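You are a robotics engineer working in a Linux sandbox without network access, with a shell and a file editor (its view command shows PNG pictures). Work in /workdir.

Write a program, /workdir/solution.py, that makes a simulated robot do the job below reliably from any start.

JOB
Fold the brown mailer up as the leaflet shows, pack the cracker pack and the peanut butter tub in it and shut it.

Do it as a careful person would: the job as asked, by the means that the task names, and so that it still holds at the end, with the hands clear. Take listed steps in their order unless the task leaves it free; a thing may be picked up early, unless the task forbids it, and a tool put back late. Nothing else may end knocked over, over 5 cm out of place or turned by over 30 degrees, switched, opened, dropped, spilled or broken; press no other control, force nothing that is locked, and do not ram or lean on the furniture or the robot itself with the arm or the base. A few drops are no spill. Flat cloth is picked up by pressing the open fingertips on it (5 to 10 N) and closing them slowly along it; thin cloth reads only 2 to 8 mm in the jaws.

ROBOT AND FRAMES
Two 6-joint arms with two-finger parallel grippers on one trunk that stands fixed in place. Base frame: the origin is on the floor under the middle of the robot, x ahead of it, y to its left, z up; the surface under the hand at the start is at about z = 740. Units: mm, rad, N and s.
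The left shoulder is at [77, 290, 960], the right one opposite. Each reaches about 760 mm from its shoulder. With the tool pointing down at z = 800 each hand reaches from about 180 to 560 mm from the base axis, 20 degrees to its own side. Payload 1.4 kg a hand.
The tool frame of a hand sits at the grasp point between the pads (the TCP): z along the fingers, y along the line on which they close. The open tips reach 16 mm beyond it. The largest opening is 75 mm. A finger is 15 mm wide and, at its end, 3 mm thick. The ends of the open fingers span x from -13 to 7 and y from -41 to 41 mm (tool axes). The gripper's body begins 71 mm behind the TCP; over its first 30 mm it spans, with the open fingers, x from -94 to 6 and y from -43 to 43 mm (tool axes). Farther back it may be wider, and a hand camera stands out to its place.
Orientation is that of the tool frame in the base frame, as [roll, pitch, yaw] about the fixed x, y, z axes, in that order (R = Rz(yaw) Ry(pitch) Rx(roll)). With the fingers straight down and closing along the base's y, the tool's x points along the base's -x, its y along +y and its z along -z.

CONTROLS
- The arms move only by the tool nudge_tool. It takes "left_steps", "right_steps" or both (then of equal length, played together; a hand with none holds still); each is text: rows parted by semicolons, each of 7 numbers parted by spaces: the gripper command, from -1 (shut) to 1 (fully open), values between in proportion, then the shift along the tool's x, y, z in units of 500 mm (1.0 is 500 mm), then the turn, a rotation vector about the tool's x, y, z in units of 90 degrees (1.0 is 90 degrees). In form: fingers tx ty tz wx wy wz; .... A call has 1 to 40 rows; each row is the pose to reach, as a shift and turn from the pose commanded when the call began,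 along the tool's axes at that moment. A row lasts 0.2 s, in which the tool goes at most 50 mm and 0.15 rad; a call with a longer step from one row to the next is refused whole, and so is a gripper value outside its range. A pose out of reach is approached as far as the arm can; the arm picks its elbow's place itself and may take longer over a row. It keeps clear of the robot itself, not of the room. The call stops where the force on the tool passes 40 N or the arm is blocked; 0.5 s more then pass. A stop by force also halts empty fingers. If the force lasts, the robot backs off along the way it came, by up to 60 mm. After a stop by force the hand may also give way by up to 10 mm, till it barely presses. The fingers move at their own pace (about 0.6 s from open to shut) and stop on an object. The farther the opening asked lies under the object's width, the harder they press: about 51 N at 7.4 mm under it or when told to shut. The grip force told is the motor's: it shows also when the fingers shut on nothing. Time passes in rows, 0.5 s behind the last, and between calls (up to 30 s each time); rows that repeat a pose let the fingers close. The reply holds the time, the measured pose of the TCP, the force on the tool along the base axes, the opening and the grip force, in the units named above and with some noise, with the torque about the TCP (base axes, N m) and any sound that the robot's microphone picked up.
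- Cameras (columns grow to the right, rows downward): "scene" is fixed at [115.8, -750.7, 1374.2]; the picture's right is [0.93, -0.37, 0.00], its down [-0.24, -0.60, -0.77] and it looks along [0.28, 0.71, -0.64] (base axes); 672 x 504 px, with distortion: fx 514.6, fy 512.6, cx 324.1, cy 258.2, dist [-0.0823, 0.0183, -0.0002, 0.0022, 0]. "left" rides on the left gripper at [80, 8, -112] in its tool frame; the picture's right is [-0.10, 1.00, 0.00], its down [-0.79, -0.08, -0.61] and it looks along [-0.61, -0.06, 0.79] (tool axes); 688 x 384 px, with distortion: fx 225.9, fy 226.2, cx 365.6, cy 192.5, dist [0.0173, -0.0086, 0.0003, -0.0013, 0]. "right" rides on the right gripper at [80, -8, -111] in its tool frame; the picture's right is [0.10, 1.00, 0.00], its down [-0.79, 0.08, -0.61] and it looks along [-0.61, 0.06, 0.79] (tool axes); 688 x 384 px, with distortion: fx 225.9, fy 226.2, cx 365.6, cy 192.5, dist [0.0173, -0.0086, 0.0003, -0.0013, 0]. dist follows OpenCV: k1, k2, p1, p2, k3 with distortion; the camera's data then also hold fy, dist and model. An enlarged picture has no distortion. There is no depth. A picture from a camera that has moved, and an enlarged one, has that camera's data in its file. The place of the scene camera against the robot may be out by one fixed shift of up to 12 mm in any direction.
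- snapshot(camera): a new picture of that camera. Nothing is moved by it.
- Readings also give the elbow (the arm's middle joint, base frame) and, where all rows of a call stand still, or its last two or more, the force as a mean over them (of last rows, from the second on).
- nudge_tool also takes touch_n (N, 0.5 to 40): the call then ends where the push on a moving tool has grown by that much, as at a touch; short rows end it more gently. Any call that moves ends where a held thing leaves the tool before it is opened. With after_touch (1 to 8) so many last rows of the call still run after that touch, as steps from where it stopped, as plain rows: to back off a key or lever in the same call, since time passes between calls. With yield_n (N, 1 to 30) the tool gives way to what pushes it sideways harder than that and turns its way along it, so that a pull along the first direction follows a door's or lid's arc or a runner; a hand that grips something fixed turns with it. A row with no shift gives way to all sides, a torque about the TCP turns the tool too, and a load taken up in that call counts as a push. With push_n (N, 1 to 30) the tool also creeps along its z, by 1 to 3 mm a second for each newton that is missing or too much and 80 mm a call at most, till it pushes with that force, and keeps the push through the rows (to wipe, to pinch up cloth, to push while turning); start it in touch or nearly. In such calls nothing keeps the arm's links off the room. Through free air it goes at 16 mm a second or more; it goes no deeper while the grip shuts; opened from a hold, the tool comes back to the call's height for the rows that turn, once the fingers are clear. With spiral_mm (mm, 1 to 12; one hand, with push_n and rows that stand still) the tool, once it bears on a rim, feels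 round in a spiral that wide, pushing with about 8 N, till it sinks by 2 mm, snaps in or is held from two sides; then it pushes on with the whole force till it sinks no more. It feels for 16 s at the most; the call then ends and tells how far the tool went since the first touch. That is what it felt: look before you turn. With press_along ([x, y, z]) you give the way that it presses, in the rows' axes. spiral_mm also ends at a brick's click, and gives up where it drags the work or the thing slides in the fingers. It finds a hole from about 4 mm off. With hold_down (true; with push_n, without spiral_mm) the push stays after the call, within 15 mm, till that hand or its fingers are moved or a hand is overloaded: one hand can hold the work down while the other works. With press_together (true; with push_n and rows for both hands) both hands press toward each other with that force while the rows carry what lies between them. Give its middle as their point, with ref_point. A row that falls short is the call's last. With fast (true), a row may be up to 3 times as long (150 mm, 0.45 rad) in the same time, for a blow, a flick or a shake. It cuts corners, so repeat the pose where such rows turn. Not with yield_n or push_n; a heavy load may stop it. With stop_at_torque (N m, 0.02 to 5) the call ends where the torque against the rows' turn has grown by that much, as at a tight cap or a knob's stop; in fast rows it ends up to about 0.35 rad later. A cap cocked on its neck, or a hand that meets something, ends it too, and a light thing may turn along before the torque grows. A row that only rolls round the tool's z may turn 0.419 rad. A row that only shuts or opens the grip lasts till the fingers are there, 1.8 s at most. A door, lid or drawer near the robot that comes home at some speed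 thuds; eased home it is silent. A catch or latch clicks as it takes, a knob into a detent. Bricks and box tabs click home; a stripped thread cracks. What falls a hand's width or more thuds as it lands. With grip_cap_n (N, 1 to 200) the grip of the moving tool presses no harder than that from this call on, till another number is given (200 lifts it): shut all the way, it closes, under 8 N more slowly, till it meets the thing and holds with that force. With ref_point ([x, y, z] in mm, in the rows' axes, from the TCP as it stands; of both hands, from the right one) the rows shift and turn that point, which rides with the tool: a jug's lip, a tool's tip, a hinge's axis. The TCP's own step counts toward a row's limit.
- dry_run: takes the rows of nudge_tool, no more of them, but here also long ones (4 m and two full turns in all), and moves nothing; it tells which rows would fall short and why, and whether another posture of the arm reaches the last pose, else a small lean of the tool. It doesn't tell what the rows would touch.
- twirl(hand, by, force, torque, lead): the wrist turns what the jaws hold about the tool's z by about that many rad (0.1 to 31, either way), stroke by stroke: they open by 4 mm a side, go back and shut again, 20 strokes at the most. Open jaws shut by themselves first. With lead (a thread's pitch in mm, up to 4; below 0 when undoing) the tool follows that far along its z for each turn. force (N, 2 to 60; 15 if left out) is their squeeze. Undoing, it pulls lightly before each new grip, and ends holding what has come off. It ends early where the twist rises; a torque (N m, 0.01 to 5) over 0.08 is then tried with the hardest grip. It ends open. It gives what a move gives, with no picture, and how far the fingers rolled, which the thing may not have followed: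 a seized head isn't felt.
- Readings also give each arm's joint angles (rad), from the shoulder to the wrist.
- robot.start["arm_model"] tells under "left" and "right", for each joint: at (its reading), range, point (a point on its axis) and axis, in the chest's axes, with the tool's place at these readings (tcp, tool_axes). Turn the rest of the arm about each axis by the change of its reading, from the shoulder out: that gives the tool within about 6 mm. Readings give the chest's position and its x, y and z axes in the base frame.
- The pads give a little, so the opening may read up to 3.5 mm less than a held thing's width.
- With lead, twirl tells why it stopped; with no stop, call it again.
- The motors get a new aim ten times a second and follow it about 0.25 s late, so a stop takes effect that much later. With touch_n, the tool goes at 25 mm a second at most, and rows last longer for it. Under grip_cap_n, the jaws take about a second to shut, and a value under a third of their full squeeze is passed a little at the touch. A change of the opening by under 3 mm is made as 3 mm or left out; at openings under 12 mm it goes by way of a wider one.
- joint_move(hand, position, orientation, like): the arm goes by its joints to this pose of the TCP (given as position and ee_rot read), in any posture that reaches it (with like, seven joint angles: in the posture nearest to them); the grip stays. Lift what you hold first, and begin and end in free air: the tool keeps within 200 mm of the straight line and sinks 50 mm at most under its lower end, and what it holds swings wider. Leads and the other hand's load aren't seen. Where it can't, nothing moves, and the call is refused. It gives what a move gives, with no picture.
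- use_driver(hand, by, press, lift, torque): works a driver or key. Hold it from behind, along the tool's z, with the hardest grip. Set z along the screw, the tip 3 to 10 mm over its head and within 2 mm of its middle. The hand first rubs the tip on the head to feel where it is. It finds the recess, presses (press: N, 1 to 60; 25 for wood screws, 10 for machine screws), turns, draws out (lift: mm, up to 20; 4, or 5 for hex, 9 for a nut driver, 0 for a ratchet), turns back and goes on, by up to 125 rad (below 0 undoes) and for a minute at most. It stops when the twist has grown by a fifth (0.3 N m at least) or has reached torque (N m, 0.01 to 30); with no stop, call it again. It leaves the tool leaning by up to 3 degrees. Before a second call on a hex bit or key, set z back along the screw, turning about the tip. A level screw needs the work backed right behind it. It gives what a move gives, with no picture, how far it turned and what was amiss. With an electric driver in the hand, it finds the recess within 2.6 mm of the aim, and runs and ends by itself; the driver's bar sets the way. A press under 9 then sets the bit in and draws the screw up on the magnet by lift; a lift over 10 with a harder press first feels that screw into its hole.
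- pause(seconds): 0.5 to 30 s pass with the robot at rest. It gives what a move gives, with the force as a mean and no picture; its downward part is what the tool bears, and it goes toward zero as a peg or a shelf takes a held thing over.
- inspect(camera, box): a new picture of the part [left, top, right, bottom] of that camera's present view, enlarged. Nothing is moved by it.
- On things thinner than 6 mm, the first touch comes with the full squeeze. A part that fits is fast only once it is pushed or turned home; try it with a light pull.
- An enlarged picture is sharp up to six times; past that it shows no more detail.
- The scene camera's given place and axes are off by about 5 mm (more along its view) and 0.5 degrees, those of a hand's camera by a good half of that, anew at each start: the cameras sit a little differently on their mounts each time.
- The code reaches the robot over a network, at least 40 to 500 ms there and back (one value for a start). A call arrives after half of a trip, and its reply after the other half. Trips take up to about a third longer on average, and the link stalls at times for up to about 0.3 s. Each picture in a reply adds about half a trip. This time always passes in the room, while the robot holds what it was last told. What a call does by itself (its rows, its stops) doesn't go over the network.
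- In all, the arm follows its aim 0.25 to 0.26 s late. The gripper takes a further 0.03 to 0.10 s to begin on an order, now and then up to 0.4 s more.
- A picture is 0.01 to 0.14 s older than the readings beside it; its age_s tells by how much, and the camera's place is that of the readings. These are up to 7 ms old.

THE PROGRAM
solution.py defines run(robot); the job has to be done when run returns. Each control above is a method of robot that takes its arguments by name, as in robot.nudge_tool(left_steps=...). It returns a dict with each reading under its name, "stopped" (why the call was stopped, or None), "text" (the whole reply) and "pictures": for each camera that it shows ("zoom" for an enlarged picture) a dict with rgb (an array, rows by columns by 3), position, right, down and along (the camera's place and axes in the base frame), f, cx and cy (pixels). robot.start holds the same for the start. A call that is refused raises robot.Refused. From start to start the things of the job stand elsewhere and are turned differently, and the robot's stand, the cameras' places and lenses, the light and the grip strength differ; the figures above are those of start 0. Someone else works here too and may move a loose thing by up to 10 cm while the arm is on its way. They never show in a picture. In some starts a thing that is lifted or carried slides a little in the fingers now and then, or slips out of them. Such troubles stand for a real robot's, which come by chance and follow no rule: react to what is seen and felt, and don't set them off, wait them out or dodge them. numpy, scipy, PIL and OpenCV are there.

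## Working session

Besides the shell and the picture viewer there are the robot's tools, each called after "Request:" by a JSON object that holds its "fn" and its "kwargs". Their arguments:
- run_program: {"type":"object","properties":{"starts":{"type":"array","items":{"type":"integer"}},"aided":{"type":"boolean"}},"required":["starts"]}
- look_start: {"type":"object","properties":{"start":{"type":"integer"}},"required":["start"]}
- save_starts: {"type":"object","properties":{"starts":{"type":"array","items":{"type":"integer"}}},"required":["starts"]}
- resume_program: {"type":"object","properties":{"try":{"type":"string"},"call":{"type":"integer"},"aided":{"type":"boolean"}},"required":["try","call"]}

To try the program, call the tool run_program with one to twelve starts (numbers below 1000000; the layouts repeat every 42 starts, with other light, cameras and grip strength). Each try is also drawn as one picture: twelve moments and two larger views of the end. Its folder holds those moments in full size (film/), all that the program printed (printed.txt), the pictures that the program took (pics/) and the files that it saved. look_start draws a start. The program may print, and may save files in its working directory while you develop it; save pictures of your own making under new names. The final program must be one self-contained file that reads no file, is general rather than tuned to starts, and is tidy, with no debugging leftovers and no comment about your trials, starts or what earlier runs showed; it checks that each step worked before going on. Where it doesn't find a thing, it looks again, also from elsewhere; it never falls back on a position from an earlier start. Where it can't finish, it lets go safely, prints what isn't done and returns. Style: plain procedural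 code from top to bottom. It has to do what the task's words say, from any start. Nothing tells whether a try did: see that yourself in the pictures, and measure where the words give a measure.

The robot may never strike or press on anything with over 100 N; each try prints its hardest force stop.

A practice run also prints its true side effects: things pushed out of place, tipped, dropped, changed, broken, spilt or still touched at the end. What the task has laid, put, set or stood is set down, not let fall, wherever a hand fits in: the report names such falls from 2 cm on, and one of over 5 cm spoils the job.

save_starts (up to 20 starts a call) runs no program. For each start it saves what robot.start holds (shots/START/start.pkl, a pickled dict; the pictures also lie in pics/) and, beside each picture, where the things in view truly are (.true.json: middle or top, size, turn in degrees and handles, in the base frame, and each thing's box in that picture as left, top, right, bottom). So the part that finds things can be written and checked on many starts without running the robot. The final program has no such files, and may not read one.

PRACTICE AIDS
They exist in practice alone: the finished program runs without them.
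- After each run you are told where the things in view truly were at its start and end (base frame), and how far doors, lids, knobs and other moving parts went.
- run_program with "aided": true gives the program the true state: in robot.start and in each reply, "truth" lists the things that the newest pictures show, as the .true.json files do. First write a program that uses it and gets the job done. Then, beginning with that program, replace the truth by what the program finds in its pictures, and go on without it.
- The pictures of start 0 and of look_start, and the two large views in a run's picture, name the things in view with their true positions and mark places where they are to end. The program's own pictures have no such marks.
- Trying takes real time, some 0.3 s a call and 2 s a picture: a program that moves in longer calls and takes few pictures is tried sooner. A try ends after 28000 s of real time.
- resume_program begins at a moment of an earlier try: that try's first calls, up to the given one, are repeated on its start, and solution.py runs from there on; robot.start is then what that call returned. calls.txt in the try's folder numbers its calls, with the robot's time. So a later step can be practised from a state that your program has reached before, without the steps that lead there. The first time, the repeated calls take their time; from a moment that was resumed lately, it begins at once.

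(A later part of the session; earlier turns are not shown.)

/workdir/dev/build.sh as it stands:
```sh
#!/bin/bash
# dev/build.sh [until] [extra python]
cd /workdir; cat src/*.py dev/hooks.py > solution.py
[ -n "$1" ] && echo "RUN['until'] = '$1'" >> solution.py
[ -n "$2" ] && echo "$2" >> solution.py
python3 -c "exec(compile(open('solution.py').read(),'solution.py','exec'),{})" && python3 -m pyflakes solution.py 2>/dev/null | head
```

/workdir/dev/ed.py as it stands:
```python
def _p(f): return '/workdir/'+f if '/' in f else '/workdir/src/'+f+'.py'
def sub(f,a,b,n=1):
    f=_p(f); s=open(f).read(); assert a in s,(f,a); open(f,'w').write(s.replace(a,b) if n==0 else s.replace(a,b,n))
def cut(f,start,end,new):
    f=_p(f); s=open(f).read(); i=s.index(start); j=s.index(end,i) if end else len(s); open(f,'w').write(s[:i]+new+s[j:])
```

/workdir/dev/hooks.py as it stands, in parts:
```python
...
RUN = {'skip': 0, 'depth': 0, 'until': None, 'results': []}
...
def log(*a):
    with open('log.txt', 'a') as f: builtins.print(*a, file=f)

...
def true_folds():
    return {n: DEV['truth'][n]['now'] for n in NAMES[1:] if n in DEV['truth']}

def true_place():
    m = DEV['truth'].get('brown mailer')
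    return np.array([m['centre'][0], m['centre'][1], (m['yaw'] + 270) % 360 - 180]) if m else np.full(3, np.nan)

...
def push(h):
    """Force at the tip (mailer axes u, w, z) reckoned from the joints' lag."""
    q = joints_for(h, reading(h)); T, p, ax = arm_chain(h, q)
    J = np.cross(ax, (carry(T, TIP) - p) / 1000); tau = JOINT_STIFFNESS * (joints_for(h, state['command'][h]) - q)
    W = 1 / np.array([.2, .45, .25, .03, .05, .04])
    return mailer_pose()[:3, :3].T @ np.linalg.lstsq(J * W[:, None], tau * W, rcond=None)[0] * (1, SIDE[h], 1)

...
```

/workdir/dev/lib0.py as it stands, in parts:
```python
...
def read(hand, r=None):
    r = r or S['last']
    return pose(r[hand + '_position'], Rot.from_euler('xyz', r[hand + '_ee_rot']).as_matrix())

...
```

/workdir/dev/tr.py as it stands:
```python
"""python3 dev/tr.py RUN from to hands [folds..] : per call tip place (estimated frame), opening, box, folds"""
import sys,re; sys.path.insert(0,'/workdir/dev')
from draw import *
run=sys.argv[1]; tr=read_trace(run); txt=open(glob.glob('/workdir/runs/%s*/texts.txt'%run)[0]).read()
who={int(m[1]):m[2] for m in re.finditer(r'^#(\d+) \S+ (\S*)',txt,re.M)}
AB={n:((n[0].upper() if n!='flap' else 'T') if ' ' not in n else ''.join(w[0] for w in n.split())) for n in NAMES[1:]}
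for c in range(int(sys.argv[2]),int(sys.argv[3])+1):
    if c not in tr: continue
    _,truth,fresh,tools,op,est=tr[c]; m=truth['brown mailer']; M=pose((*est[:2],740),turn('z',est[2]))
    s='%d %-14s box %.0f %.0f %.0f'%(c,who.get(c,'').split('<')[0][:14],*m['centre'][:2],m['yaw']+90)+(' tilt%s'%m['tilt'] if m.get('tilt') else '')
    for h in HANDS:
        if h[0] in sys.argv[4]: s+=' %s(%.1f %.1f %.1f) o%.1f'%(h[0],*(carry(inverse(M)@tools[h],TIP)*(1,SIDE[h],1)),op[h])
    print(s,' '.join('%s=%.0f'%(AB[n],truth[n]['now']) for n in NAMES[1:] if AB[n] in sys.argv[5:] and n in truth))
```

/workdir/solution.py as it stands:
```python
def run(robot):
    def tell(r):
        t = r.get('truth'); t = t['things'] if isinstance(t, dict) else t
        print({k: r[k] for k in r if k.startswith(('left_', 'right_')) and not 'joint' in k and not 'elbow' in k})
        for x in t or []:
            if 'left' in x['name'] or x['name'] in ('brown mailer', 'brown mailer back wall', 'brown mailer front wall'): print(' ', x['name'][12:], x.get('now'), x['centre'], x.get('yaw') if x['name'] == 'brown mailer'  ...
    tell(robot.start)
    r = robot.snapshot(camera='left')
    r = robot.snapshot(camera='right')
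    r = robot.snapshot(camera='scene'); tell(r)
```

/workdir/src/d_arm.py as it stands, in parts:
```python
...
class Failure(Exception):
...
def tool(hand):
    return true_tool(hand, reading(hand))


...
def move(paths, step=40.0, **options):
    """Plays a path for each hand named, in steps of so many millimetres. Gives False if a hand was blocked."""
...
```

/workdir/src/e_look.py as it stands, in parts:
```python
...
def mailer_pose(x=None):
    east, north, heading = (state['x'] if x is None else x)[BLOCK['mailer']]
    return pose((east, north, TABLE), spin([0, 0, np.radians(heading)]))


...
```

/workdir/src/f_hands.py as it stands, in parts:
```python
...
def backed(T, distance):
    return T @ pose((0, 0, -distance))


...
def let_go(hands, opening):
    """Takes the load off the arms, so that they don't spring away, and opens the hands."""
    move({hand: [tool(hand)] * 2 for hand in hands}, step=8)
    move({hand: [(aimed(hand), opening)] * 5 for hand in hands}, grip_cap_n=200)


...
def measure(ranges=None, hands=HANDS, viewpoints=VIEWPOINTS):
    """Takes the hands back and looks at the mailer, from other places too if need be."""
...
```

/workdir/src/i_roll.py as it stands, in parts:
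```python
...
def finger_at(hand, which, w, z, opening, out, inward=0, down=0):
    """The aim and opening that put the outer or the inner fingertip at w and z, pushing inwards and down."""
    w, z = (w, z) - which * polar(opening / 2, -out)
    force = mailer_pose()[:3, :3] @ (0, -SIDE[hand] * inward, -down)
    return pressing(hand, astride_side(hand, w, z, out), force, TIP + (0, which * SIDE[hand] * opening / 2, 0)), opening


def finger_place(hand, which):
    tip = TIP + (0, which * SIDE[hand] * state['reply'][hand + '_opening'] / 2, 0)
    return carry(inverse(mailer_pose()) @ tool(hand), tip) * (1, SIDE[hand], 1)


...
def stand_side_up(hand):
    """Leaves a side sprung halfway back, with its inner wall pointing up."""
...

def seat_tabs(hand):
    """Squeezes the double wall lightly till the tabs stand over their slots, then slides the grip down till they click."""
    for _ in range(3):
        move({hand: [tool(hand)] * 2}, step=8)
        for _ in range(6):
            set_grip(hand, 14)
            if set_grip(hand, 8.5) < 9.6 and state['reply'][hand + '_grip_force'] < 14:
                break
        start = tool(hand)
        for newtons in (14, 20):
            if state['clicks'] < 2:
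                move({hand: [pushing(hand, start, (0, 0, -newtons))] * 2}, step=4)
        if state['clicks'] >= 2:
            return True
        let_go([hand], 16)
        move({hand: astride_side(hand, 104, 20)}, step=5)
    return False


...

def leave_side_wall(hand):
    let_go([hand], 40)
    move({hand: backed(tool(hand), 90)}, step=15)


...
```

```bash
cd /workdir; cat > dev/x_roll.py <<'EOF'

def roll_state(hand, tag):
    f = true_folds(); a, b, c = np.radians(np.cumsum([f[hand + ' outer'], f[hand + ' top'], f[hand + ' inner']]))
    C = np.array([108.3 + 69 * np.cos(a) + 6.8 * np.cos(b), 1.5 + 69 * np.sin(a) + 6.8 * np.sin(b)])
    d = np.array([np.cos(c), np.sin(c)]); n = np.array([np.sin(c), -np.cos(c)])
    now = true_place(); p0 = RUN.setdefault('p0', now)
    shift = SIDE[hand] * ((now - p0)[:2] @ mailer_pose()[:2, 1])
    i, o = finger_place(hand, INNER) - (0, shift, 0), finger_place(hand, OUTER) - (0, shift, 0)
    A = np.array([108.3, 1.5]); da = np.array([np.cos(a), np.sin(a)]); na = np.array([np.sin(a), -np.cos(a)])
    log('%s A%.0f B%.0f C%.0f ears %.0f %.0f | inner u%.0f w%.0f z%.0f r=%.1f gap=%.1f | outer u%.0f w%.0f z%.0f r=%.0f gap=%.1f | o%.0f box' % (
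        tag, f[hand + ' outer'], f[hand + ' top'], f[hand + ' inner'], f[hand + ' front ear'], f[hand + ' back ear'], *i, (i[1:] - C) @ d, (i[1:] - C) @ n - 1.5,
        *o, (o[1:] - A) @ da, (o[1:] - A) @ na - 1.5, state['reply'][hand + '_opening']), now - p0, 'F', push(hand))

def stepwise(hand, path):
    state['robot'].snapshot(camera='scene'); RUN.pop('p0', None); roll_state(hand, 'start')
    for k, item in enumerate(path):
        move({hand: [item]}, step=7); roll_state(hand, 'wp%d' % k)
EOF
cat > /tmp/x.py <<'EOF'
def roll_inner_wall(hand):
    move({hand: [finger_at(hand, INNER, 200, 165, 40, 35), finger_at(hand, INNER, 190, 111, 40, 35)]}, step=20)
    stepwise(hand, [finger_at(hand, INNER, w, z, opening, out, down=down) for w, z, opening, out, down in (
        (140, 112, 60, 35, 0), (123, 115.5, 65, 35, 0), (107, 119, 70, 35, 0), (91, 114.5, 72, 35, .5), (75, 110, 75, 35, 1), (65, 101, 75, 32, 1.5), (55, 92, 75, 30, 2), (48, 72, 75, 25, 2),
        (51, 52, 68, 15, 3), (59, 36, 57, 5, 3), (68, 26, 46, 0, 3), (77, 20, 36, 0, 3), (85, 18, 27, 0, 0),
        (92, 18, 19, 0, -2))])
    raise SystemExit
EOF
dev/build.sh "" "$(cat dev/x_roll.py /tmp/x.py)"
```

```text
(no output)
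```

Request:
{"fn": "resume_program", "kwargs": {"try": "100_start22", "call": 217, "aided": true}}

```text
start 22: the program ran to its end; ended at 653 s after 25 calls; force stops 0; side effects: taster right side is still touched; taster right inner is still touched; taster left side is still touched; taster left roll is still touched; taster left inner is still touched; picture: runs/104_start22/film.png
truly, at the start (base frame, mm): brown mailer middle [406.0, 96.0, 741.0], turned -76.0 degrees; cracker pack middle [515.0, -301.0, 749.0], turned 33.0 degrees; brown mailer inside top [410.0, 97.0, 743.0], turned -76.0 degrees; peanut butter tub middle [499.0, 359.0, 752.0], turned -101.0 degrees; brown mailer right front ear middle [344.0, -60.0, 741.0], turned to -0.0 degrees (shut 90.0, open 0.0); brown mailer right wall top middle [452.0, -80.0, 741.0], turned to 0.0 degrees (shut 90.0, open 0.0); brown mailer right outer wall middle [442.0, -43.0, 741.0], turned to 0.0 degrees (shut 90.0, open 0.0); brown mailer right inner wall middle [461.0, -116.0, 741.0], turned to 0.0 degrees (shut 90.0, open 0.0); brown mailer front wall middle [309.0, 70.0, 741.0], turned to 0.0 degrees (shut 90.0, open 0.0); brown mailer right back ear middle [537.0, -10.0, 741.0], turned to 0.0 degrees (shut 90.0, open 0.0); brown mailer left inner wall middle [352.0, 307.0, 741.0], turned to 0.0 degrees (shut 90.0, open 0.0); brown mailer back wall middle [504.0, 121.0, 741.0], turned to -0.0 degrees (shut 90.0, open 0.0); brown mailer left wall top middle [361.0, 271.0, 741.0], turned to 0.0 degrees (shut 90.0, open 0.0); brown mailer left front ear middle [276.0, 201.0, 741.0], turned to -0.0 degrees (shut 90.0, open 0.0); brown mailer left outer wall middle [371.0,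 234.0, 741.0], turned to 0.0 degrees (shut 90.0, open 0.0); brown mailer right lid wing middle [632.0, 27.0, 741.0], turned to 0.0 degrees (shut 90.0, open 0.0)
truly, at the end (base frame, mm): brown mailer middle [391.0, 16.0, 741.0], turned -93.0 degrees; cracker pack middle [429.0, -392.0, 749.0], turned 90.0 degrees; brown mailer inside top [395.0, 16.0, 743.0], turned -93.0 degrees; peanut butter tub middle [499.0, 359.0, 752.0], turned -101.0 degrees; brown mailer right inner wall middle [386.0, -85.0, 777.0], turned to 97.5 degrees (shut 90.0, open 0.0); brown mailer right outer wall middle [386.0, -92.0, 776.0], turned to 90.0 degrees (shut 90.0, open 0.0); brown mailer left inner wall middle [395.0, 102.0, 802.0], turned to 124.6 degrees (shut 90.0, open 0.0); brown mailer right front ear middle [350.0, -87.0, 775.0], turned to 89.6 degrees (shut 90.0, open 0.0); brown mailer right wall top middle [386.0, -88.0, 811.0], turned to 82.9 degrees (shut 90.0, open 0.0); brown mailer left outer wall middle [396.0, 128.0, 776.0], turned to 84.3 degrees (shut 90.0, open 0.0); brown mailer left front ear middle [360.0, 122.0, 775.0], turned to 92.0 degrees (shut 90.0, open 0.0); brown mailer left wall top middle [397.0, 132.0, 814.0], turned to -3.6 degrees (shut 90.0, open 0.0); brown mailer right back ear middle [422.0, -90.0, 774.0], turned to 89.6 degrees (shut 90.0, open 0.0); brown mailer left back ear middle [432.0, 112.0, 774.0], turned to 103.5 degrees (shut 90.0, open 0.0); brown mailer front wall middle [325.0, 20.0, 776.0], turned to 90.1 degrees (shut 90.0, open 0.0); brown mailer back wall middle [457.0, 13.0, 776.0], turned to 91.1 degrees (shut 90.0, open 0.0)
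truly, parts that move: brown mailer right front ear turns from 90 (shut) to 0 (open) degrees: -0 at the start, -41.5 to 163.6 on the way, 89.6 at the end; brown mailer right wall top turns from 90 (shut) to 0 (open) degrees: 0 at the start, 0 to 98.6 on the way, 82.9 at the end; brown mailer right outer wall turns from 90 (shut) to 0 (open) degrees: 0 at the start, -0.1 to 90.4 on the way, 90 at the end; brown mailer right inner wall turns from 90 (shut) to 0 (open) degrees: 0 at the start, -0.1 to 99.3 on the way, 97.5 at the end; brown mailer front wall turns from 90 (shut) to 0 (open) degrees: 0 at the start, 0 to 148.6 on the way, 90.1 at the end; brown mailer right back ear turns from 90 (shut) to 0 (open) degrees: 0 at the start, 0 to 167.9 on the way, 89.6 at the end; brown mailer left inner wall turns from 90 (shut) to 0 (open) degrees: 0 at the start, -0.1 to 124.6 on the way, 124.6 at the end; brown mailer back wall turns from 90 (shut) to 0 (open) degrees: -0 at the start, -0.1 to 91.1 on the way, 91.1 at the end
```

```bash
cd /workdir; cat runs/104*/log.txt | cut -c1-200
```

```text
RESUMED /workdir/runs/100_start22/mark_217.pkl
  raise_side left c222 box [390  18  -2]  lo=90 lt=10 li=7
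  break_top_crease left c225 box [389  17  -2]  lfe=91 lo=89 lt=55 li=12
    look c226 l ok [0.73] 1s err [-7.6 -2.9 -0.4] lo=51(89)!! lt=61(55)!! li=4(12)!!
start A50 B55 C12 ears 91 93 | inner u2 w190 z114 r=30.7 gap=57.5 | outer u2 w223 z91 r=143 gap=27.4 | o40 box [0. 0. 0.] F [ 1.1 -1.  -1.6]
wp0 A50 B55 C12 ears 89 90 | inner u2 w141 z114 r=52.3 gap=13.0 | outer u2 w190 z79 r=112 gap=10.2 | o60 box [0. 0. 0.] F [ 1.  -1.4 -2.2]
wp1 A52 B55 C12 ears 89 90 | inner u1 w124 z115 r=58.5 gap=2.4 | outer u0 w178 z77 r=103 gap=6.3 | o66 box [0. 0. 0.] F [ 1.2 -1.4 -1.9]
wp2 A58 B56 C12 ears 89 90 | inner u0 w108 z117 r=60.2 gap=2.2 | outer u0 w165 z77 r=94 gap=7.3 | o69 box [0. 0. 0.] F [ 0.2 -0.4 -0.5]
wp3 A64 B61 C12 ears 89 90 | inner u1 w92 z114 r=62.4 gap=2.2 | outer u1 w151 z73 r=83 gap=5.1 | o72 box [0. 0. 0.] F [ 0.7 -0.9 -1.6]
wp4 A68 B65 C13 ears 89 90 | inner u-1 w79 z109 r=63.6 gap=2.2 | outer u-1 w141 z66 r=72 gap=4.0 | o75 box [0. 0. 0.] F [ 1.5 -2.1 -3. ]
wp5 A69 B74 C15 ears 89 90 | inner u-3 w70 z97 r=63.8 gap=2.3 | outer u-3 w134 z58 r=62 gap=2.0 | o75 box [0. 0. 0.] F [ 0.8 -1.3 -2.6]
wp6 A73 B80 C17 ears 89 90 | inner u-2 w61 z86 r=63.4 gap=2.8 | outer u-3 w127 z50 r=52 gap=1.7 | o75 box [0. 0. 0.] F [ 1.1 -1.6 -3.4]
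wp7 A77 B85 C23 ears 89 90 | inner u-3 w53 z70 r=64.7 gap=2.7 | outer u-4 w121 z39 r=39 gap=2.4 | o75 box [0. 0. 0.] F [ 1.2 -1.3 -4.2]
wp8 A72 B60 C54 ears 89 90 | inner u-2 w54 z55 r=72.2 gap=-10.4 | outer u-2 w121 z37 r=38 gap=-0.3 | o69 box [0. 0. 0.] F [ 3.  -1.7 -8.5]
wp9 A81 B-2 C120 ears 92 103 | inner u1 w54 z43 r=73.0 gap=-11.0 | outer u0 w115 z37 r=36 gap=-0.5 | o61 box [1. 0. 0.] F [ 2.6 -0.1 -7.7]
wp10 A84 B-3 C121 ears 92 108 | inner u2 w53 z39 r=72.3 gap=-11.7 | outer u1 w114 z37 r=36 gap=0.6 | o60 box [1. 0. 0.] F [ 3.6  0.5 -9.4]
wp11 A85 B-3 C122 ears 92 107 | inner u2 w54 z38 r=71.6 gap=-12.1 | outer u2 w115 z36 r=35 gap=1.5 | o60 box [1. 0. 0.] F [  6.7  -0.2 -15.6]
wp12 A85 B-4 C124 ears 92 106 | inner u4 w56 z38 r=70.8 gap=-11.7 | outer u4 w115 z35 r=34 gap=1.9 | o59 box [ 2. -1. -1.] F [  7.3  -0.2 -13.9]
wp13 A84 B-4 C125 ears 92 104 | inner u5 w57 z38 r=70.6 gap=-11.4 | outer u5 w115 z35 r=34 gap=2.3 | o59 box [ 2. -1. -1.] F [  7.1   0.  -11.8]
```

```bash
cd /workdir; cat > /tmp/x.py <<'EOF'
def roll_inner_wall(hand):
    move({hand: [finger_at(hand, INNER, 200, 165, 40, 35), finger_at(hand, INNER, 190, 102, 40, 35)]}, step=20)
    stepwise(hand, [finger_at(hand, INNER, w, z, opening, out, down=down) for w, z, opening, out, down in (
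        (140, 102, 55, 35, 0), (110, 108, 65, 35, 0), (86, 102, 67, 35, 1), (72, 91, 67, 35, 2), (61, 77, 66, 29, 2), (55, 58, 63, 19, 3),
        (59, 39, 55, 9, 3), (68, 27, 46, 0, 3), (77, 20, 36, 0, 3), (85, 18, 27, 0, 0),
        (92, 18, 19, 0, -2))])
EOF
dev/build.sh "roll_side left" "$(cat dev/x_roll.py /tmp/x.py)"
```

```text
(no output)
```

Request:
{"fn": "resume_program", "kwargs": {"try": "100_start22", "call": 217, "aided": true}}

```text
start 22: the program ran to its end; ended at 712 s after 47 calls; force stops 0; side effects: none; picture: runs/105_start22/film.png
truly, at the start (base frame, mm): brown mailer middle [406.0, 96.0, 741.0], turned -76.0 degrees; cracker pack middle [515.0, -301.0, 749.0], turned 33.0 degrees; brown mailer inside top [410.0, 97.0, 743.0], turned -76.0 degrees; peanut butter tub middle [499.0, 359.0, 752.0], turned -101.0 degrees; brown mailer right front ear middle [344.0, -60.0, 741.0], turned to -0.0 degrees (shut 90.0, open 0.0); brown mailer right wall top middle [452.0, -80.0, 741.0], turned to 0.0 degrees (shut 90.0, open 0.0); brown mailer right outer wall middle [442.0, -43.0, 741.0], turned to 0.0 degrees (shut 90.0, open 0.0); brown mailer right inner wall middle [461.0, -116.0, 741.0], turned to 0.0 degrees (shut 90.0, open 0.0); brown mailer front wall middle [309.0, 70.0, 741.0], turned to 0.0 degrees (shut 90.0, open 0.0); brown mailer right back ear middle [537.0, -10.0, 741.0], turned to 0.0 degrees (shut 90.0, open 0.0); brown mailer left inner wall middle [352.0, 307.0, 741.0], turned to 0.0 degrees (shut 90.0, open 0.0); brown mailer back wall middle [504.0, 121.0, 741.0], turned to -0.0 degrees (shut 90.0, open 0.0); brown mailer left wall top middle [361.0, 271.0, 741.0], turned to 0.0 degrees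 (shut 90.0, open 0.0); brown mailer left front ear middle [276.0, 201.0, 741.0], turned to -0.0 degrees (shut 90.0, open 0.0); brown mailer left outer wall middle [371.0, 234.0, 741.0], turned to 0.0 degrees (shut 90.0, open 0.0); brown mailer right lid wing middle [632.0, 27.0, 741.0], turned to 0.0 degrees (shut 90.0, open 0.0)
truly, at the end (base frame, mm): brown mailer middle [391.0, 18.0, 741.0], turned -92.0 degrees; cracker pack middle [429.0, -392.0, 749.0], turned 90.0 degrees; brown mailer inside top [395.0, 18.0, 743.0], turned -92.0 degrees; peanut butter tub middle [499.0, 359.0, 752.0], turned -101.0 degrees; brown mailer left lid wing middle [465.0, 138.0, 877.0], turned to 0.4 degrees (shut 90.0, open 0.0); brown mailer left wall top middle [395.0, 123.0, 811.0], turned to 79.9 degrees (shut 90.0, open 0.0); brown mailer right lid wing middle [455.0, -107.0, 877.0], turned to 0.3 degrees (shut 90.0, open 0.0); brown mailer left front ear middle [359.0, 125.0, 775.0], turned to 89.6 degrees (shut 90.0, open 0.0); brown mailer left outer wall middle [395.0, 127.0, 776.0], turned to 89.7 degrees (shut 90.0, open 0.0); brown mailer right wall top middle [387.0, -87.0, 811.0], turned to 83.1 degrees (shut 90.0, open 0.0); brown mailer left inner wall middle [395.0, 119.0, 778.0], turned to 99.4 degrees (shut 90.0, open 0.0); brown mailer right outer wall middle [387.0, -90.0, 776.0], turned to 89.6 degrees (shut 90.0, open 0.0); brown mailer left back ear middle [432.0, 122.0, 775.0], turned to 89.6 degrees (shut 90.0, open 0.0); brown mailer right inner wall middle [387.0, -83.0, 777.0], turned to 96.3 degrees (shut 90.0, open 0.0); brown mailer right back ear middle [424.0, -88.0, 775.0], turned to 89.6 degrees (shut 90.0, open 0.0); brown mailer tuck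 flap middle [462.0, 15.0, 971.0], turned to 0.0 degrees (shut 90.0, open 0.0)
truly, parts that move: brown mailer right front ear turns from 90 (shut) to 0 (open) degrees: -0 at the start, -0 to 89.8 on the way, 89.6 at the end; brown mailer right wall top turns from 90 (shut) to 0 (open) degrees: 0 at the start, 0 to 83.1 on the way, 83.1 at the end; brown mailer right outer wall turns from 90 (shut) to 0 (open) degrees: 0 at the start, 0 to 90.3 on the way, 89.6 at the end; brown mailer right inner wall turns from 90 (shut) to 0 (open) degrees: 0 at the start, 0 to 97.9 on the way, 96.3 at the end; brown mailer front wall turns from 90 (shut) to 0 (open) degrees: 0 at the start, 0 to 89.8 on the way, 89.6 at the end; brown mailer right back ear turns from 90 (shut) to 0 (open) degrees: 0 at the start, 0 to 89.9 on the way, 89.6 at the end; brown mailer left inner wall turns from 90 (shut) to 0 (open) degrees: 0 at the start, -0.1 to 111 on the way, 99.4 at the end; brown mailer back wall turns from 90 (shut) to 0 (open) degrees: -0 at the start, -0 to 88.9 on the way, 88.9 at the end
The mailer is not folded, packed or shut: stopped after roll_side left.
```

```bash
cd /workdir; cat runs/105*/log.txt | cut -c1-200
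```

```text
RESUMED /workdir/runs/100_start22/mark_217.pkl
  raise_side left c222 box [390  18  -2]  lo=90 lt=10 li=7
  break_top_crease left c225 box [389  17  -2]  lfe=91 lo=89 lt=55 li=12
    look c226 l ok [0.68] 1s err [-7.1 -2.5 -0.3] lo=52(89)!! lt=62(55)!! li=2(12)!!
start A51 B55 C12 ears 91 92 | inner u1 w190 z104 r=19.5 gap=53.6 | outer u1 w223 z81 r=134 gap=36.3 | o40 box [0. 0. 0.] F [ 0.4 -0.4 -0.8]
wp0 A51 B55 C12 ears 89 90 | inner u2 w141 z104 r=42.0 gap=9.6 | outer u2 w186 z72 r=104 gap=14.2 | o56 box [0. 0. 0.] F [ 0.7 -1.  -1.6]
wp1 A60 B58 C12 ears 89 90 | inner u0 w112 z106 r=48.0 gap=2.5 | outer u-0 w165 z69 r=87 gap=13.4 | o65 box [0. 0. 0.] F [ 0.1 -0.4 -0. ]
wp2 A68 B66 C13 ears 89 90 | inner u-0 w89 z100 r=49.4 gap=2.1 | outer u-1 w145 z62 r=70 gap=10.7 | o68 box [0. 0. 0.] F [ 0.9 -1.5 -2. ]
wp3 A73 B77 C16 ears 89 90 | inner u-1 w76 z86 r=49.2 gap=2.1 | outer u-2 w133 z48 r=52 gap=7.6 | o68 box [0. 0. 0.] F [ 1.  -1.7 -3.2]
wp4 A80 B85 C17 ears 89 90 | inner u-2 w65 z74 r=48.8 gap=2.9 | outer u-2 w125 z42 r=43 gap=7.7 | o68 box [0. 0. 0.] F [ 0.5 -1.1 -2.9]
wp5 A81 B79 C34 ears 89 90 | inner u1 w57 z62 r=55.5 gap=2.2 | outer u1 w116 z42 r=41 gap=0.5 | o62 box [0. 0. 0.] F [ 2.5 -1.8 -8. ]
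wp6 A86 B77 C56 ears 89 90 | inner u-0 w58 z39 r=58.0 gap=2.9 | outer u-0 w112 z30 r=29 gap=0.7 | o55 box [0. 0. 0.] F [-1.1  1.2 -0.8]
wp7 A89 B93 C54 ears 90 90 | inner u-3 w67 z26 r=57.0 gap=3.4 | outer u-3 w113 z25 r=24 gap=2.7 | o46 box [0. 0. 0.] F [-1.   1.2  0.2]
wp8 A89 B98 C57 ears 90 90 | inner u-3 w74 z18 r=58.5 gap=1.6 | outer u-3 w111 z18 r=17 gap=0.6 | o36 box [0. 0. 0.] F [ 1.1  0.7 -3.7]
wp9 A89 B81 C83 ears 90 90 | inner u-1 w82 z18 r=57.3 gap=3.4 | outer u-1 w109 z18 r=16 gap=-1.3 | o27 box [1. 0. 0.] F [ 0.4  0.6 -0.2]
wp10 A90 B78 C91 ears 90 90 | inner u1 w89 z19 r=54.7 gap=0.8 | outer u1 w109 z19 r=17 gap=-0.8 | o20 box [1. 0. 0.] F [0.3 0.3 1.5]
  STOP 241 set_grip<seat_tabs in row 2 (left hand): the held thing left the tool; the commanded pose i
  STOP 244 set_grip<seat_tabs in row 5 (left hand): the held thing left the tool; the commanded pose i
  STOP 247 set_grip<seat_tabs in row 5 (left hand): the held thing left the tool; the commanded pose i
  SOUND 255 heard: click, click
  seat_tabs left -> True c255 box [391  17  -2]  lbe=90 lt=80 li=100
  leave_side_wall left c258 box [391  17  -2]  
== roll_side left t=697 c258 box [391  17  -2]  F=90 B=89 lfe=90 lbe=90 lo=90 lt=80 li=99 rfe=90 rbe=90 ro=90 rt=83 ri=97
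>> The mailer is not folded, packed or shut: stopped after roll_side left.
```

```bash
cd /workdir; cat > /tmp/x.py <<'EOF'
def roll_inner_wall(hand):
    move({hand: [finger_at(hand, INNER, 200, 165, 40, 35), finger_at(hand, INNER, 190, 102, 40, 35)]}, step=20)
    stepwise(hand, [finger_at(hand, INNER, w, z, opening, out, down=down) for w, z, opening, out, down in (
        (140, 102, 55, 35, 0), (110, 108, 63, 35, 0), (86, 102, 64, 35, 1), (66, 91, 63, 35, 2), (52, 75, 64, 27, 2),
        (51, 55, 60, 17, 3), (58, 38, 52, 9, 3), (68, 27, 43, 0, 3), (77, 20, 34, 0, 3), (85, 18, 26, 0, 0),
        (92, 18, 19, 0, -2))])
EOF
dev/build.sh "roll_side left" "$(cat dev/x_roll.py /tmp/x.py)"; python3 dev/tr.py 105_start22 236 256 l lo lt li | cut -c1-100; grep -h -E '^#|left_grip_force' runs/105*/texts.txt | tail -48 | awk '/^#/{c=$1} /grip/{printf "%s %s; ", c, $2}'
```

```text
236 stepwise       box 389 17 -2 l(-2.8 90.0 25.7) o46.2 lo=89 lt=93 li=54
237 stepwise       box 389 17 -2 l(-3.2 92.5 18.3) o36.3 lo=89 lt=98 li=57
238 stepwise       box 390 17 -2 l(-0.8 95.2 18.1) o27.3 lo=89 lt=81 li=83
239 stepwise       box 390 17 -2 l(0.7 99.3 18.6) o19.8 lo=90 lt=78 li=91
240 seat_tabs      box 390 17 -2 l(0.2 98.9 18.6) o19.2 lo=89 lt=78 li=92
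241 set_grip       box 390 17 -2 l(0.3 101.6 19.4) o13.6 lo=90 lt=70 li=105
242 set_grip       box 390 17 -2 l(-0.0 101.1 19.1) o13.3 lo=90 lt=70 li=105
243 set_grip       box 390 17 -2 l(-0.0 101.1 19.1) o13.3 lo=90 lt=70 li=106
244 set_grip       box 392 17 -2 l(1.3 103.5 19.5) o8.4 lo=90 lt=69 li=111
245 set_grip       box 391 17 -2 l(0.6 103.5 19.3) o8.4 lo=90 lt=69 li=111
246 set_grip       box 391 17 -2 l(0.8 102.4 19.5) o12.7 lo=90 lt=69 li=107
247 set_grip       box 393 17 -2 l(2.5 104.0 20.3) o8.4 lo=90 lt=69 li=111
248 set_grip       box 391 17 -2 l(1.1 103.9 19.5) o8.4 lo=90 lt=69 li=111
249 set_grip       box 391 17 -2 l(1.3 102.0 19.7) o14.6 lo=90 lt=70 li=105
250 set_grip       box 391 17 -2 l(1.1 103.7 19.4) o8.7 lo=90 lt=72 li=108
251 set_grip       box 391 17 -2 l(1.2 103.8 19.4) o13.6 lo=90 lt=75 li=104
252 set_grip       box 391 17 -2 l(1.0 103.6 19.4) o8.7 lo=90 lt=76 li=104
253 set_grip       box 391 17 -2 l(1.1 103.7 19.4) o13.9 lo=90 lt=76 li=103
254 set_grip       box 391 17 -2 l(1.1 103.8 19.4) o9.3 lo=90 lt=77 li=103
255 seat_tabs      box 391 17 -2 l(-2.7 103.5 15.6) o9.3 lo=90 lt=80 li=100
256 let_go         box 391 17 -2 l(0.1 102.6 17.7) o9.3 lo=90 lt=80 li=100
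#241 nudge_tool; #241 7.9; #242 nudge_tool; #242 6.6; #243 nudge_tool; #243 5.8; #244 nudge_tool; #244 45.4; #245 nudge_tool; #245 44.8; #246 nudge_tool; #246 5.3; #247 nudge_tool; #247 45.0; #248 nudge_tool; #248 45.4; #249 nudge_tool; #249 0.0; #250 nudge_tool; #250 31.4; #251 nudge_tool; #251 0.1; #252 nudge_tool; #252 30.3; #253 nudge_tool; #253 0.1; #254 nudge_tool; #254 9.1; #255 9.1; #256 9.2; #257 0.0; #258 0.0; #259 0.1; #260 0.0; #261 0.1; #262 0.0; #263 0.0; #264 0.1; 
```

Request:
{"fn": "resume_program", "kwargs": {"try": "100_start22", "call": 217, "aided": true}}

```text
start 22: the program ran to its end; ended at 693 s after 41 calls; force stops 0; side effects: none; picture: runs/106_start22/film.png
truly, at the start (base frame, mm): brown mailer middle [406.0, 96.0, 741.0], turned -76.0 degrees; cracker pack middle [515.0, -301.0, 749.0], turned 33.0 degrees; brown mailer inside top [410.0, 97.0, 743.0], turned -76.0 degrees; peanut butter tub middle [499.0, 359.0, 752.0], turned -101.0 degrees; brown mailer right front ear middle [344.0, -60.0, 741.0], turned to -0.0 degrees (shut 90.0, open 0.0); brown mailer right wall top middle [452.0, -80.0, 741.0], turned to 0.0 degrees (shut 90.0, open 0.0); brown mailer right outer wall middle [442.0, -43.0, 741.0], turned to 0.0 degrees (shut 90.0, open 0.0); brown mailer right inner wall middle [461.0, -116.0, 741.0], turned to 0.0 degrees (shut 90.0, open 0.0); brown mailer front wall middle [309.0, 70.0, 741.0], turned to 0.0 degrees (shut 90.0, open 0.0); brown mailer right back ear middle [537.0, -10.0, 741.0], turned to 0.0 degrees (shut 90.0, open 0.0); brown mailer left inner wall middle [352.0, 307.0, 741.0], turned to 0.0 degrees (shut 90.0, open 0.0); brown mailer back wall middle [504.0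, 121.0, 741.0], turned to -0.0 degrees (shut 90.0, open 0.0); brown mailer left wall top middle [361.0, 271.0, 741.0], turned to 0.0 degrees (shut 90.0, open 0.0); brown mailer left front ear middle [276.0, 201.0, 741.0], turned to -0.0 degrees (shut 90.0, open 0.0); brown mailer left outer wall middle [371.0, 234.0, 741.0], turned to 0.0 degrees (shut 90.0, open 0.0); brown mailer right lid wing middle [632.0, 27.0, 741.0], turned to 0.0 degrees (shut 90.0, open 0.0)
truly, at the end (base frame, mm): brown mailer middle [391.0, 18.0, 741.0], turned -93.0 degrees; cracker pack middle [429.0, -392.0, 749.0], turned 90.0 degrees; brown mailer inside top [395.0, 18.0, 743.0], turned -93.0 degrees; peanut butter tub middle [499.0, 359.0, 752.0], turned -101.0 degrees; brown mailer left lid wing middle [464.0, 138.0, 877.0], turned to 0.4 degrees (shut 90.0, open 0.0); brown mailer left wall top middle [395.0, 124.0, 811.0], turned to 81.8 degrees (shut 90.0, open 0.0); brown mailer right lid wing middle [453.0, -107.0, 877.0], turned to 0.3 degrees (shut 90.0, open 0.0); brown mailer left front ear middle [358.0, 125.0, 775.0], turned to 89.6 degrees (shut 90.0, open 0.0); brown mailer right wall top middle [386.0, -87.0, 811.0], turned to 83.0 degrees (shut 90.0, open 0.0); brown mailer left outer wall middle [395.0, 127.0, 776.0], turned to 89.6 degrees (shut 90.0, open 0.0); brown mailer left inner wall middle [395.0, 120.0, 777.0], turned to 97.5 degrees (shut 90.0, open 0.0); brown mailer right outer wall middle [386.0, -90.0, 776.0], turned to 89.6 degrees (shut 90.0, open 0.0); brown mailer left back ear middle [432.0, 122.0, 775.0], turned to 89.6 degrees (shut 90.0, open 0.0); brown mailer right inner wall middle [386.0, -83.0, 777.0], turned to 96.4 degrees (shut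 90.0, open 0.0); brown mailer right back ear middle [423.0, -88.0, 775.0], turned to 89.6 degrees (shut 90.0, open 0.0); brown mailer tuck flap middle [459.0, 15.0, 971.0], turned to 0.0 degrees (shut 90.0, open 0.0)
truly, parts that move: brown mailer right front ear turns from 90 (shut) to 0 (open) degrees: -0 at the start, -0 to 89.8 on the way, 89.6 at the end; brown mailer right wall top turns from 90 (shut) to 0 (open) degrees: 0 at the start, 0 to 83 on the way, 83 at the end; brown mailer right outer wall turns from 90 (shut) to 0 (open) degrees: 0 at the start, 0 to 90.3 on the way, 89.6 at the end; brown mailer right inner wall turns from 90 (shut) to 0 (open) degrees: 0 at the start, 0 to 97.9 on the way, 96.4 at the end; brown mailer front wall turns from 90 (shut) to 0 (open) degrees: 0 at the start, 0 to 89.8 on the way, 89 at the end; brown mailer right back ear turns from 90 (shut) to 0 (open) degrees: 0 at the start, 0 to 89.8 on the way, 89.6 at the end; brown mailer left inner wall turns from 90 (shut) to 0 (open) degrees: 0 at the start, -0.1 to 101.9 on the way, 97.5 at the end; brown mailer back wall turns from 90 (shut) to 0 (open) degrees: -0 at the start, -0 to 89 on the way, 89 at the end
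The mailer is not folded, packed or shut: stopped after roll_side left.
```

```bash
cd /workdir; cat runs/106*/log.txt | cut -c1-200 | tail -n +5
```

```text
start A51 B55 C12 ears 91 92 | inner u1 w190 z104 r=20.1 gap=53.8 | outer u2 w223 z82 r=135 gap=36.6 | o40 box [0. 0. 0.] F [ 1.1 -1.  -1.7]
wp0 A51 B55 C12 ears 89 90 | inner u2 w141 z103 r=41.0 gap=8.9 | outer u2 w187 z71 r=103 gap=15.2 | o56 box [0. 0. 0.] F [ 1.  -1.2 -1.5]
wp1 A61 B56 C12 ears 89 90 | inner u1 w112 z107 r=47.5 gap=2.2 | outer u1 w163 z71 r=87 gap=12.8 | o63 box [0. 0. 0.] F [ 0.7 -1.1 -1.5]
wp2 A70 B65 C12 ears 89 90 | inner u1 w91 z100 r=46.5 gap=2.7 | outer u0 w143 z65 r=71 gap=8.9 | o63 box [ 0. -1.  0.] F [ 1.  -1.7 -2.4]
wp3 A78 B74 C14 ears 89 90 | inner u-1 w72 z87 r=46.7 gap=2.7 | outer u-2 w124 z52 r=53 gap=3.8 | o63 box [ 0. -1.  0.] F [ 0.6 -1.5 -2.6]
wp4 A86 B83 C16 ears 89 90 | inner u-2 w59 z71 r=47.1 gap=2.8 | outer u-3 w115 z44 r=42 gap=2.7 | o63 box [ 0. -1.  0.] F [ 0.8 -1.3 -3.6]
wp5 A87 B90 C26 ears 89 90 | inner u-4 w55 z54 r=52.9 gap=2.2 | outer u-5 w113 z36 r=35 gap=1.0 | o60 box [ 0. -1.  0.] F [ 1.1 -0.3 -4.5]
wp6 A89 B98 C33 ears 90 90 | inner u-3 w59 z38 r=53.7 gap=2.3 | outer u-3 w111 z30 r=28 gap=0.7 | o52 box [ 0. -1.  0.] F [ 0.7  0.5 -3.4]
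wp7 A89 B98 C47 ears 90 90 | inner u-3 w67 z27 r=55.7 gap=2.1 | outer u-3 w111 z26 r=25 gap=0.5 | o43 box [ 0. -1.  0.] F [ 0.   1.  -1.6]
wp8 A89 B98 C59 ears 90 90 | inner u-2 w79 z20 r=54.6 gap=0.6 | outer u-2 w112 z21 r=19 gap=1.6 | o33 box [ 0. -1.  0.] F [ 1.4  0.  -5.2]
wp9 A90 B92 C71 ears 90 90 | inner u-1 w85 z20 r=53.4 gap=-0.1 | outer u-1 w111 z20 r=18 gap=0.7 | o26 box [ 0. -1.  0.] F [ 1.9 -0.1 -3.1]
  STOP 239 stepwise<roll_inner_wall in row 2 (left hand): the held thing left the tool; the commanded pose i
wp10 A90 B72 C102 ears 90 90 | inner u4 w92 z23 r=50.7 gap=3.1 | outer u3 w111 z23 r=21 gap=1.1 | o19 box [ 2. -1.  0.] F [ 0.1 -0.1 -0.2]
  STOP 242 set_grip<seat_tabs in row 3 (left hand): the held thing left the tool; the commanded pose i
  SOUND 245 heard: click, click
  seat_tabs left -> True c249 box [391  18  -2]  lfe=90 lbe=90 lt=82 li=99
  leave_side_wall left c252 box [391  18  -2]  
== roll_side left t=679 c252 box [391  18  -2]  F=89 B=89 lfe=90 lbe=90 lo=90 lt=82 li=98 rfe=90 rbe=90 ro=90 rt=83 ri=97
>> The mailer is not folded, packed or shut: stopped after roll_side left.
```

```bash
cd /workdir; cat > /tmp/e.py <<'EOF'
exec(open('/workdir/dev/ed.py').read())
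cut('i_roll','def roll_inner_wall','def seat_tabs','''def roll_inner_wall(hand):
    """Takes the inner wall over the ears and down with the inner finger, while the outer one stands the outer wall up.

    The fingertip stays well short of the free edge, towards which it creeps. Gives False if the jaws could not close.
    """
    stages = ((140, 102, 55, 35, 0), (110, 108, 63, 35, 0), (86, 102, 64, 35, 1), (66, 91, 63, 35, 2), (52, 75, 64, 27, 2),
              (51, 55, 60, 17, 3), (58, 38, 52, 9, 3), (68, 27, 43, 0, 3), (77, 20, 34, 0, 3), (85, 18, 26, 0, 0),
              (92, 18, 19, 0, -2))
    move({hand: [finger_at(hand, INNER, 200, 165, 40, 35), finger_at(hand, INNER, 190, 102, 40, 35)]}, step=20)
    move({hand: [finger_at(hand, INNER, w, z, opening, out, down=down) for w, z, opening, out, down in stages]}, step=7)
    return state['reply'][hand + '_opening'] < 26


''')
cut('i_roll','def leave_side_wall','    fast = ','''def leave_side_wall(hand, opening=40):
    let_go([hand], opening)
    move({hand: backed(tool(hand), 90)}, step=15)


def roll_side(hand):
    stand_side_up(hand)
    state['clicks'] = 0
    for _ in range(3):
        if roll_inner_wall(hand) and seat_tabs(hand):
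            break
        leave_side_wall(hand, 75)
        measure({hand + ' outer': (30, 90), hand + ' inner': (0, 90)}, [hand])
    else:
        raise Failure('the tabs of the %s wall did not click into their slots' % hand)
    leave_side_wall(hand)
''')
EOF
python3 /tmp/e.py; cat > /tmp/x.py <<'EOF'
_roll = roll_inner_wall
def roll_inner_wall(hand):
    RUN['n'] = RUN.get('n', 0) + 1
    if RUN['n'] > 1:
        move({hand: [finger_at(hand, INNER, 200, 165, 40, 35), finger_at(hand, INNER, 190, 102, 40, 35)]}, step=20)
        stepwise(hand, [finger_at(hand, INNER, w, z, opening, out, down=down) for w, z, opening, out, down in (
        (140, 102, 55, 35, 0), (110, 108, 63, 35, 0), (86, 102, 64, 35, 1), (66, 91, 63, 35, 2), (52, 75, 64, 27, 2),
        (51, 55, 60, 17, 3), (58, 38, 52, 9, 3), (68, 27, 43, 0, 3), (77, 20, 34, 0, 3), (85, 18, 26, 0, 0),
        (92, 18, 19, 0, -2))])
        return state['reply'][hand + '_opening'] < 26
    move({hand: [finger_at(hand, INNER, 200, 165, 40, 35), finger_at(hand, INNER, 190, 111, 40, 35)]}, step=20)
    move({hand: [finger_at(hand, INNER, w, z, opening, out, down=down) for w, z, opening, out, down in (
        (140, 114, 60, 35, 0), (107, 121, 70, 35, 0), (75, 113, 75, 35, 1), (52, 94, 75, 30, 2), (44, 72, 75, 25, 2),
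        (51, 52, 68, 15, 3), (59, 36, 57, 5, 3), (68, 26, 46, 0, 3), (77, 20, 36, 0, 3), (85, 18, 27, 0, 0),
        (92, 18, 19, 0, -2))]}, step=7)
    state['robot'].snapshot(camera='scene'); roll_state(hand, 'forced')
    return state['reply'][hand + '_opening'] < 26
EOF
dev/build.sh "roll_side left" "$(cat dev/x_roll.py /tmp/x.py)"
```

```text
(no output)
```

Request:
{"fn": "resume_program", "kwargs": {"try": "100_start22", "call": 217, "aided": true}}

```text
start 22: the program ran to its end; ended at 938 s after 141 calls; force stops 0; side effects: none; picture: runs/107_start22/film.png
truly, at the start (base frame, mm): brown mailer middle [406.0, 96.0, 741.0], turned -76.0 degrees; cracker pack middle [515.0, -301.0, 749.0], turned 33.0 degrees; brown mailer inside top [410.0, 97.0, 743.0], turned -76.0 degrees; peanut butter tub middle [499.0, 359.0, 752.0], turned -101.0 degrees; brown mailer right front ear middle [344.0, -60.0, 741.0], turned to -0.0 degrees (shut 90.0, open 0.0); brown mailer right wall top middle [452.0, -80.0, 741.0], turned to 0.0 degrees (shut 90.0, open 0.0); brown mailer right outer wall middle [442.0, -43.0, 741.0], turned to 0.0 degrees (shut 90.0, open 0.0); brown mailer right inner wall middle [461.0, -116.0, 741.0], turned to 0.0 degrees (shut 90.0, open 0.0); brown mailer front wall middle [309.0, 70.0, 741.0], turned to 0.0 degrees (shut 90.0, open 0.0); brown mailer right back ear middle [537.0, -10.0, 741.0], turned to 0.0 degrees (shut 90.0, open 0.0); brown mailer left inner wall middle [352.0, 307.0, 741.0], turned to 0.0 degrees (shut 90.0, open 0.0); brown mailer back wall middle [504.0, 121.0, 741.0], turned to -0.0 degrees (shut 90.0, open 0.0); brown mailer left wall top middle [361.0, 271.0, 741.0], turned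 to 0.0 degrees (shut 90.0, open 0.0); brown mailer left front ear middle [276.0, 201.0, 741.0], turned to -0.0 degrees (shut 90.0, open 0.0); brown mailer left outer wall middle [371.0, 234.0, 741.0], turned to 0.0 degrees (shut 90.0, open 0.0); brown mailer right lid wing middle [632.0, 27.0, 741.0], turned to 0.0 degrees (shut 90.0, open 0.0)
truly, at the end (base frame, mm): brown mailer middle [388.0, 20.0, 741.0], turned -92.0 degrees; cracker pack middle [429.0, -392.0, 749.0], turned 90.0 degrees; brown mailer inside top [392.0, 20.0, 743.0], turned -92.0 degrees; peanut butter tub middle [499.0, 359.0, 752.0], turned -101.0 degrees; brown mailer left lid wing middle [458.0, 141.0, 877.0], turned to 0.3 degrees (shut 90.0, open 0.0); brown mailer left wall top middle [391.0, 125.0, 811.0], turned to 88.2 degrees (shut 90.0, open 0.0); brown mailer right lid wing middle [452.0, -105.0, 877.0], turned to 0.2 degrees (shut 90.0, open 0.0); brown mailer left outer wall middle [391.0, 128.0, 776.0], turned to 89.6 degrees (shut 90.0, open 0.0); brown mailer left inner wall middle [391.0, 121.0, 777.0], turned to 91.2 degrees (shut 90.0, open 0.0); brown mailer right wall top middle [385.0, -85.0, 811.0], turned to 82.8 degrees (shut 90.0, open 0.0); brown mailer right outer wall middle [385.0, -89.0, 776.0], turned to 89.6 degrees (shut 90.0, open 0.0); brown mailer right inner wall middle [385.0, -82.0, 777.0], turned to 96.6 degrees (shut 90.0, open 0.0); brown mailer tuck flap middle [456.0, 18.0, 971.0], turned to 0.0 degrees (shut 90.0, open 0.0); brown mailer front wall middle [321.0, 22.0, 776.0], turned to 89.9 degrees (shut 90.0, open 0.0); brown mailer lid middle [455.0, 18.0, 875.0], turned to -0.0 degrees (shut 90.0, open 0.0); brown mailer back wall middle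 [455.0, 18.0, 776.0], turned to 89.6 degrees (shut 90.0, open 0.0)
truly, parts that move: brown mailer right front ear turns from 90 (shut) to 0 (open) degrees: -0 at the start, -0 to 89.9 on the way, 89.6 at the end; brown mailer right wall top turns from 90 (shut) to 0 (open) degrees: 0 at the start, 0 to 83 on the way, 82.8 at the end; brown mailer right outer wall turns from 90 (shut) to 0 (open) degrees: 0 at the start, 0 to 90.3 on the way, 89.6 at the end; brown mailer right inner wall turns from 90 (shut) to 0 (open) degrees: 0 at the start, 0 to 97.9 on the way, 96.6 at the end; brown mailer front wall turns from 90 (shut) to 0 (open) degrees: 0 at the start, 0 to 89.9 on the way, 89.9 at the end; brown mailer right back ear turns from 90 (shut) to 0 (open) degrees: 0 at the start, 0 to 89.9 on the way, 89.6 at the end; brown mailer left inner wall turns from 90 (shut) to 0 (open) degrees: 0 at the start, -0.1 to 99.6 on the way, 91.2 at the end; brown mailer back wall turns from 90 (shut) to 0 (open) degrees: -0 at the start, -0 to 89.6 on the way, 89.6 at the end
The mailer is not folded, packed or shut: the tabs of the left wall did not click into their slots.
```

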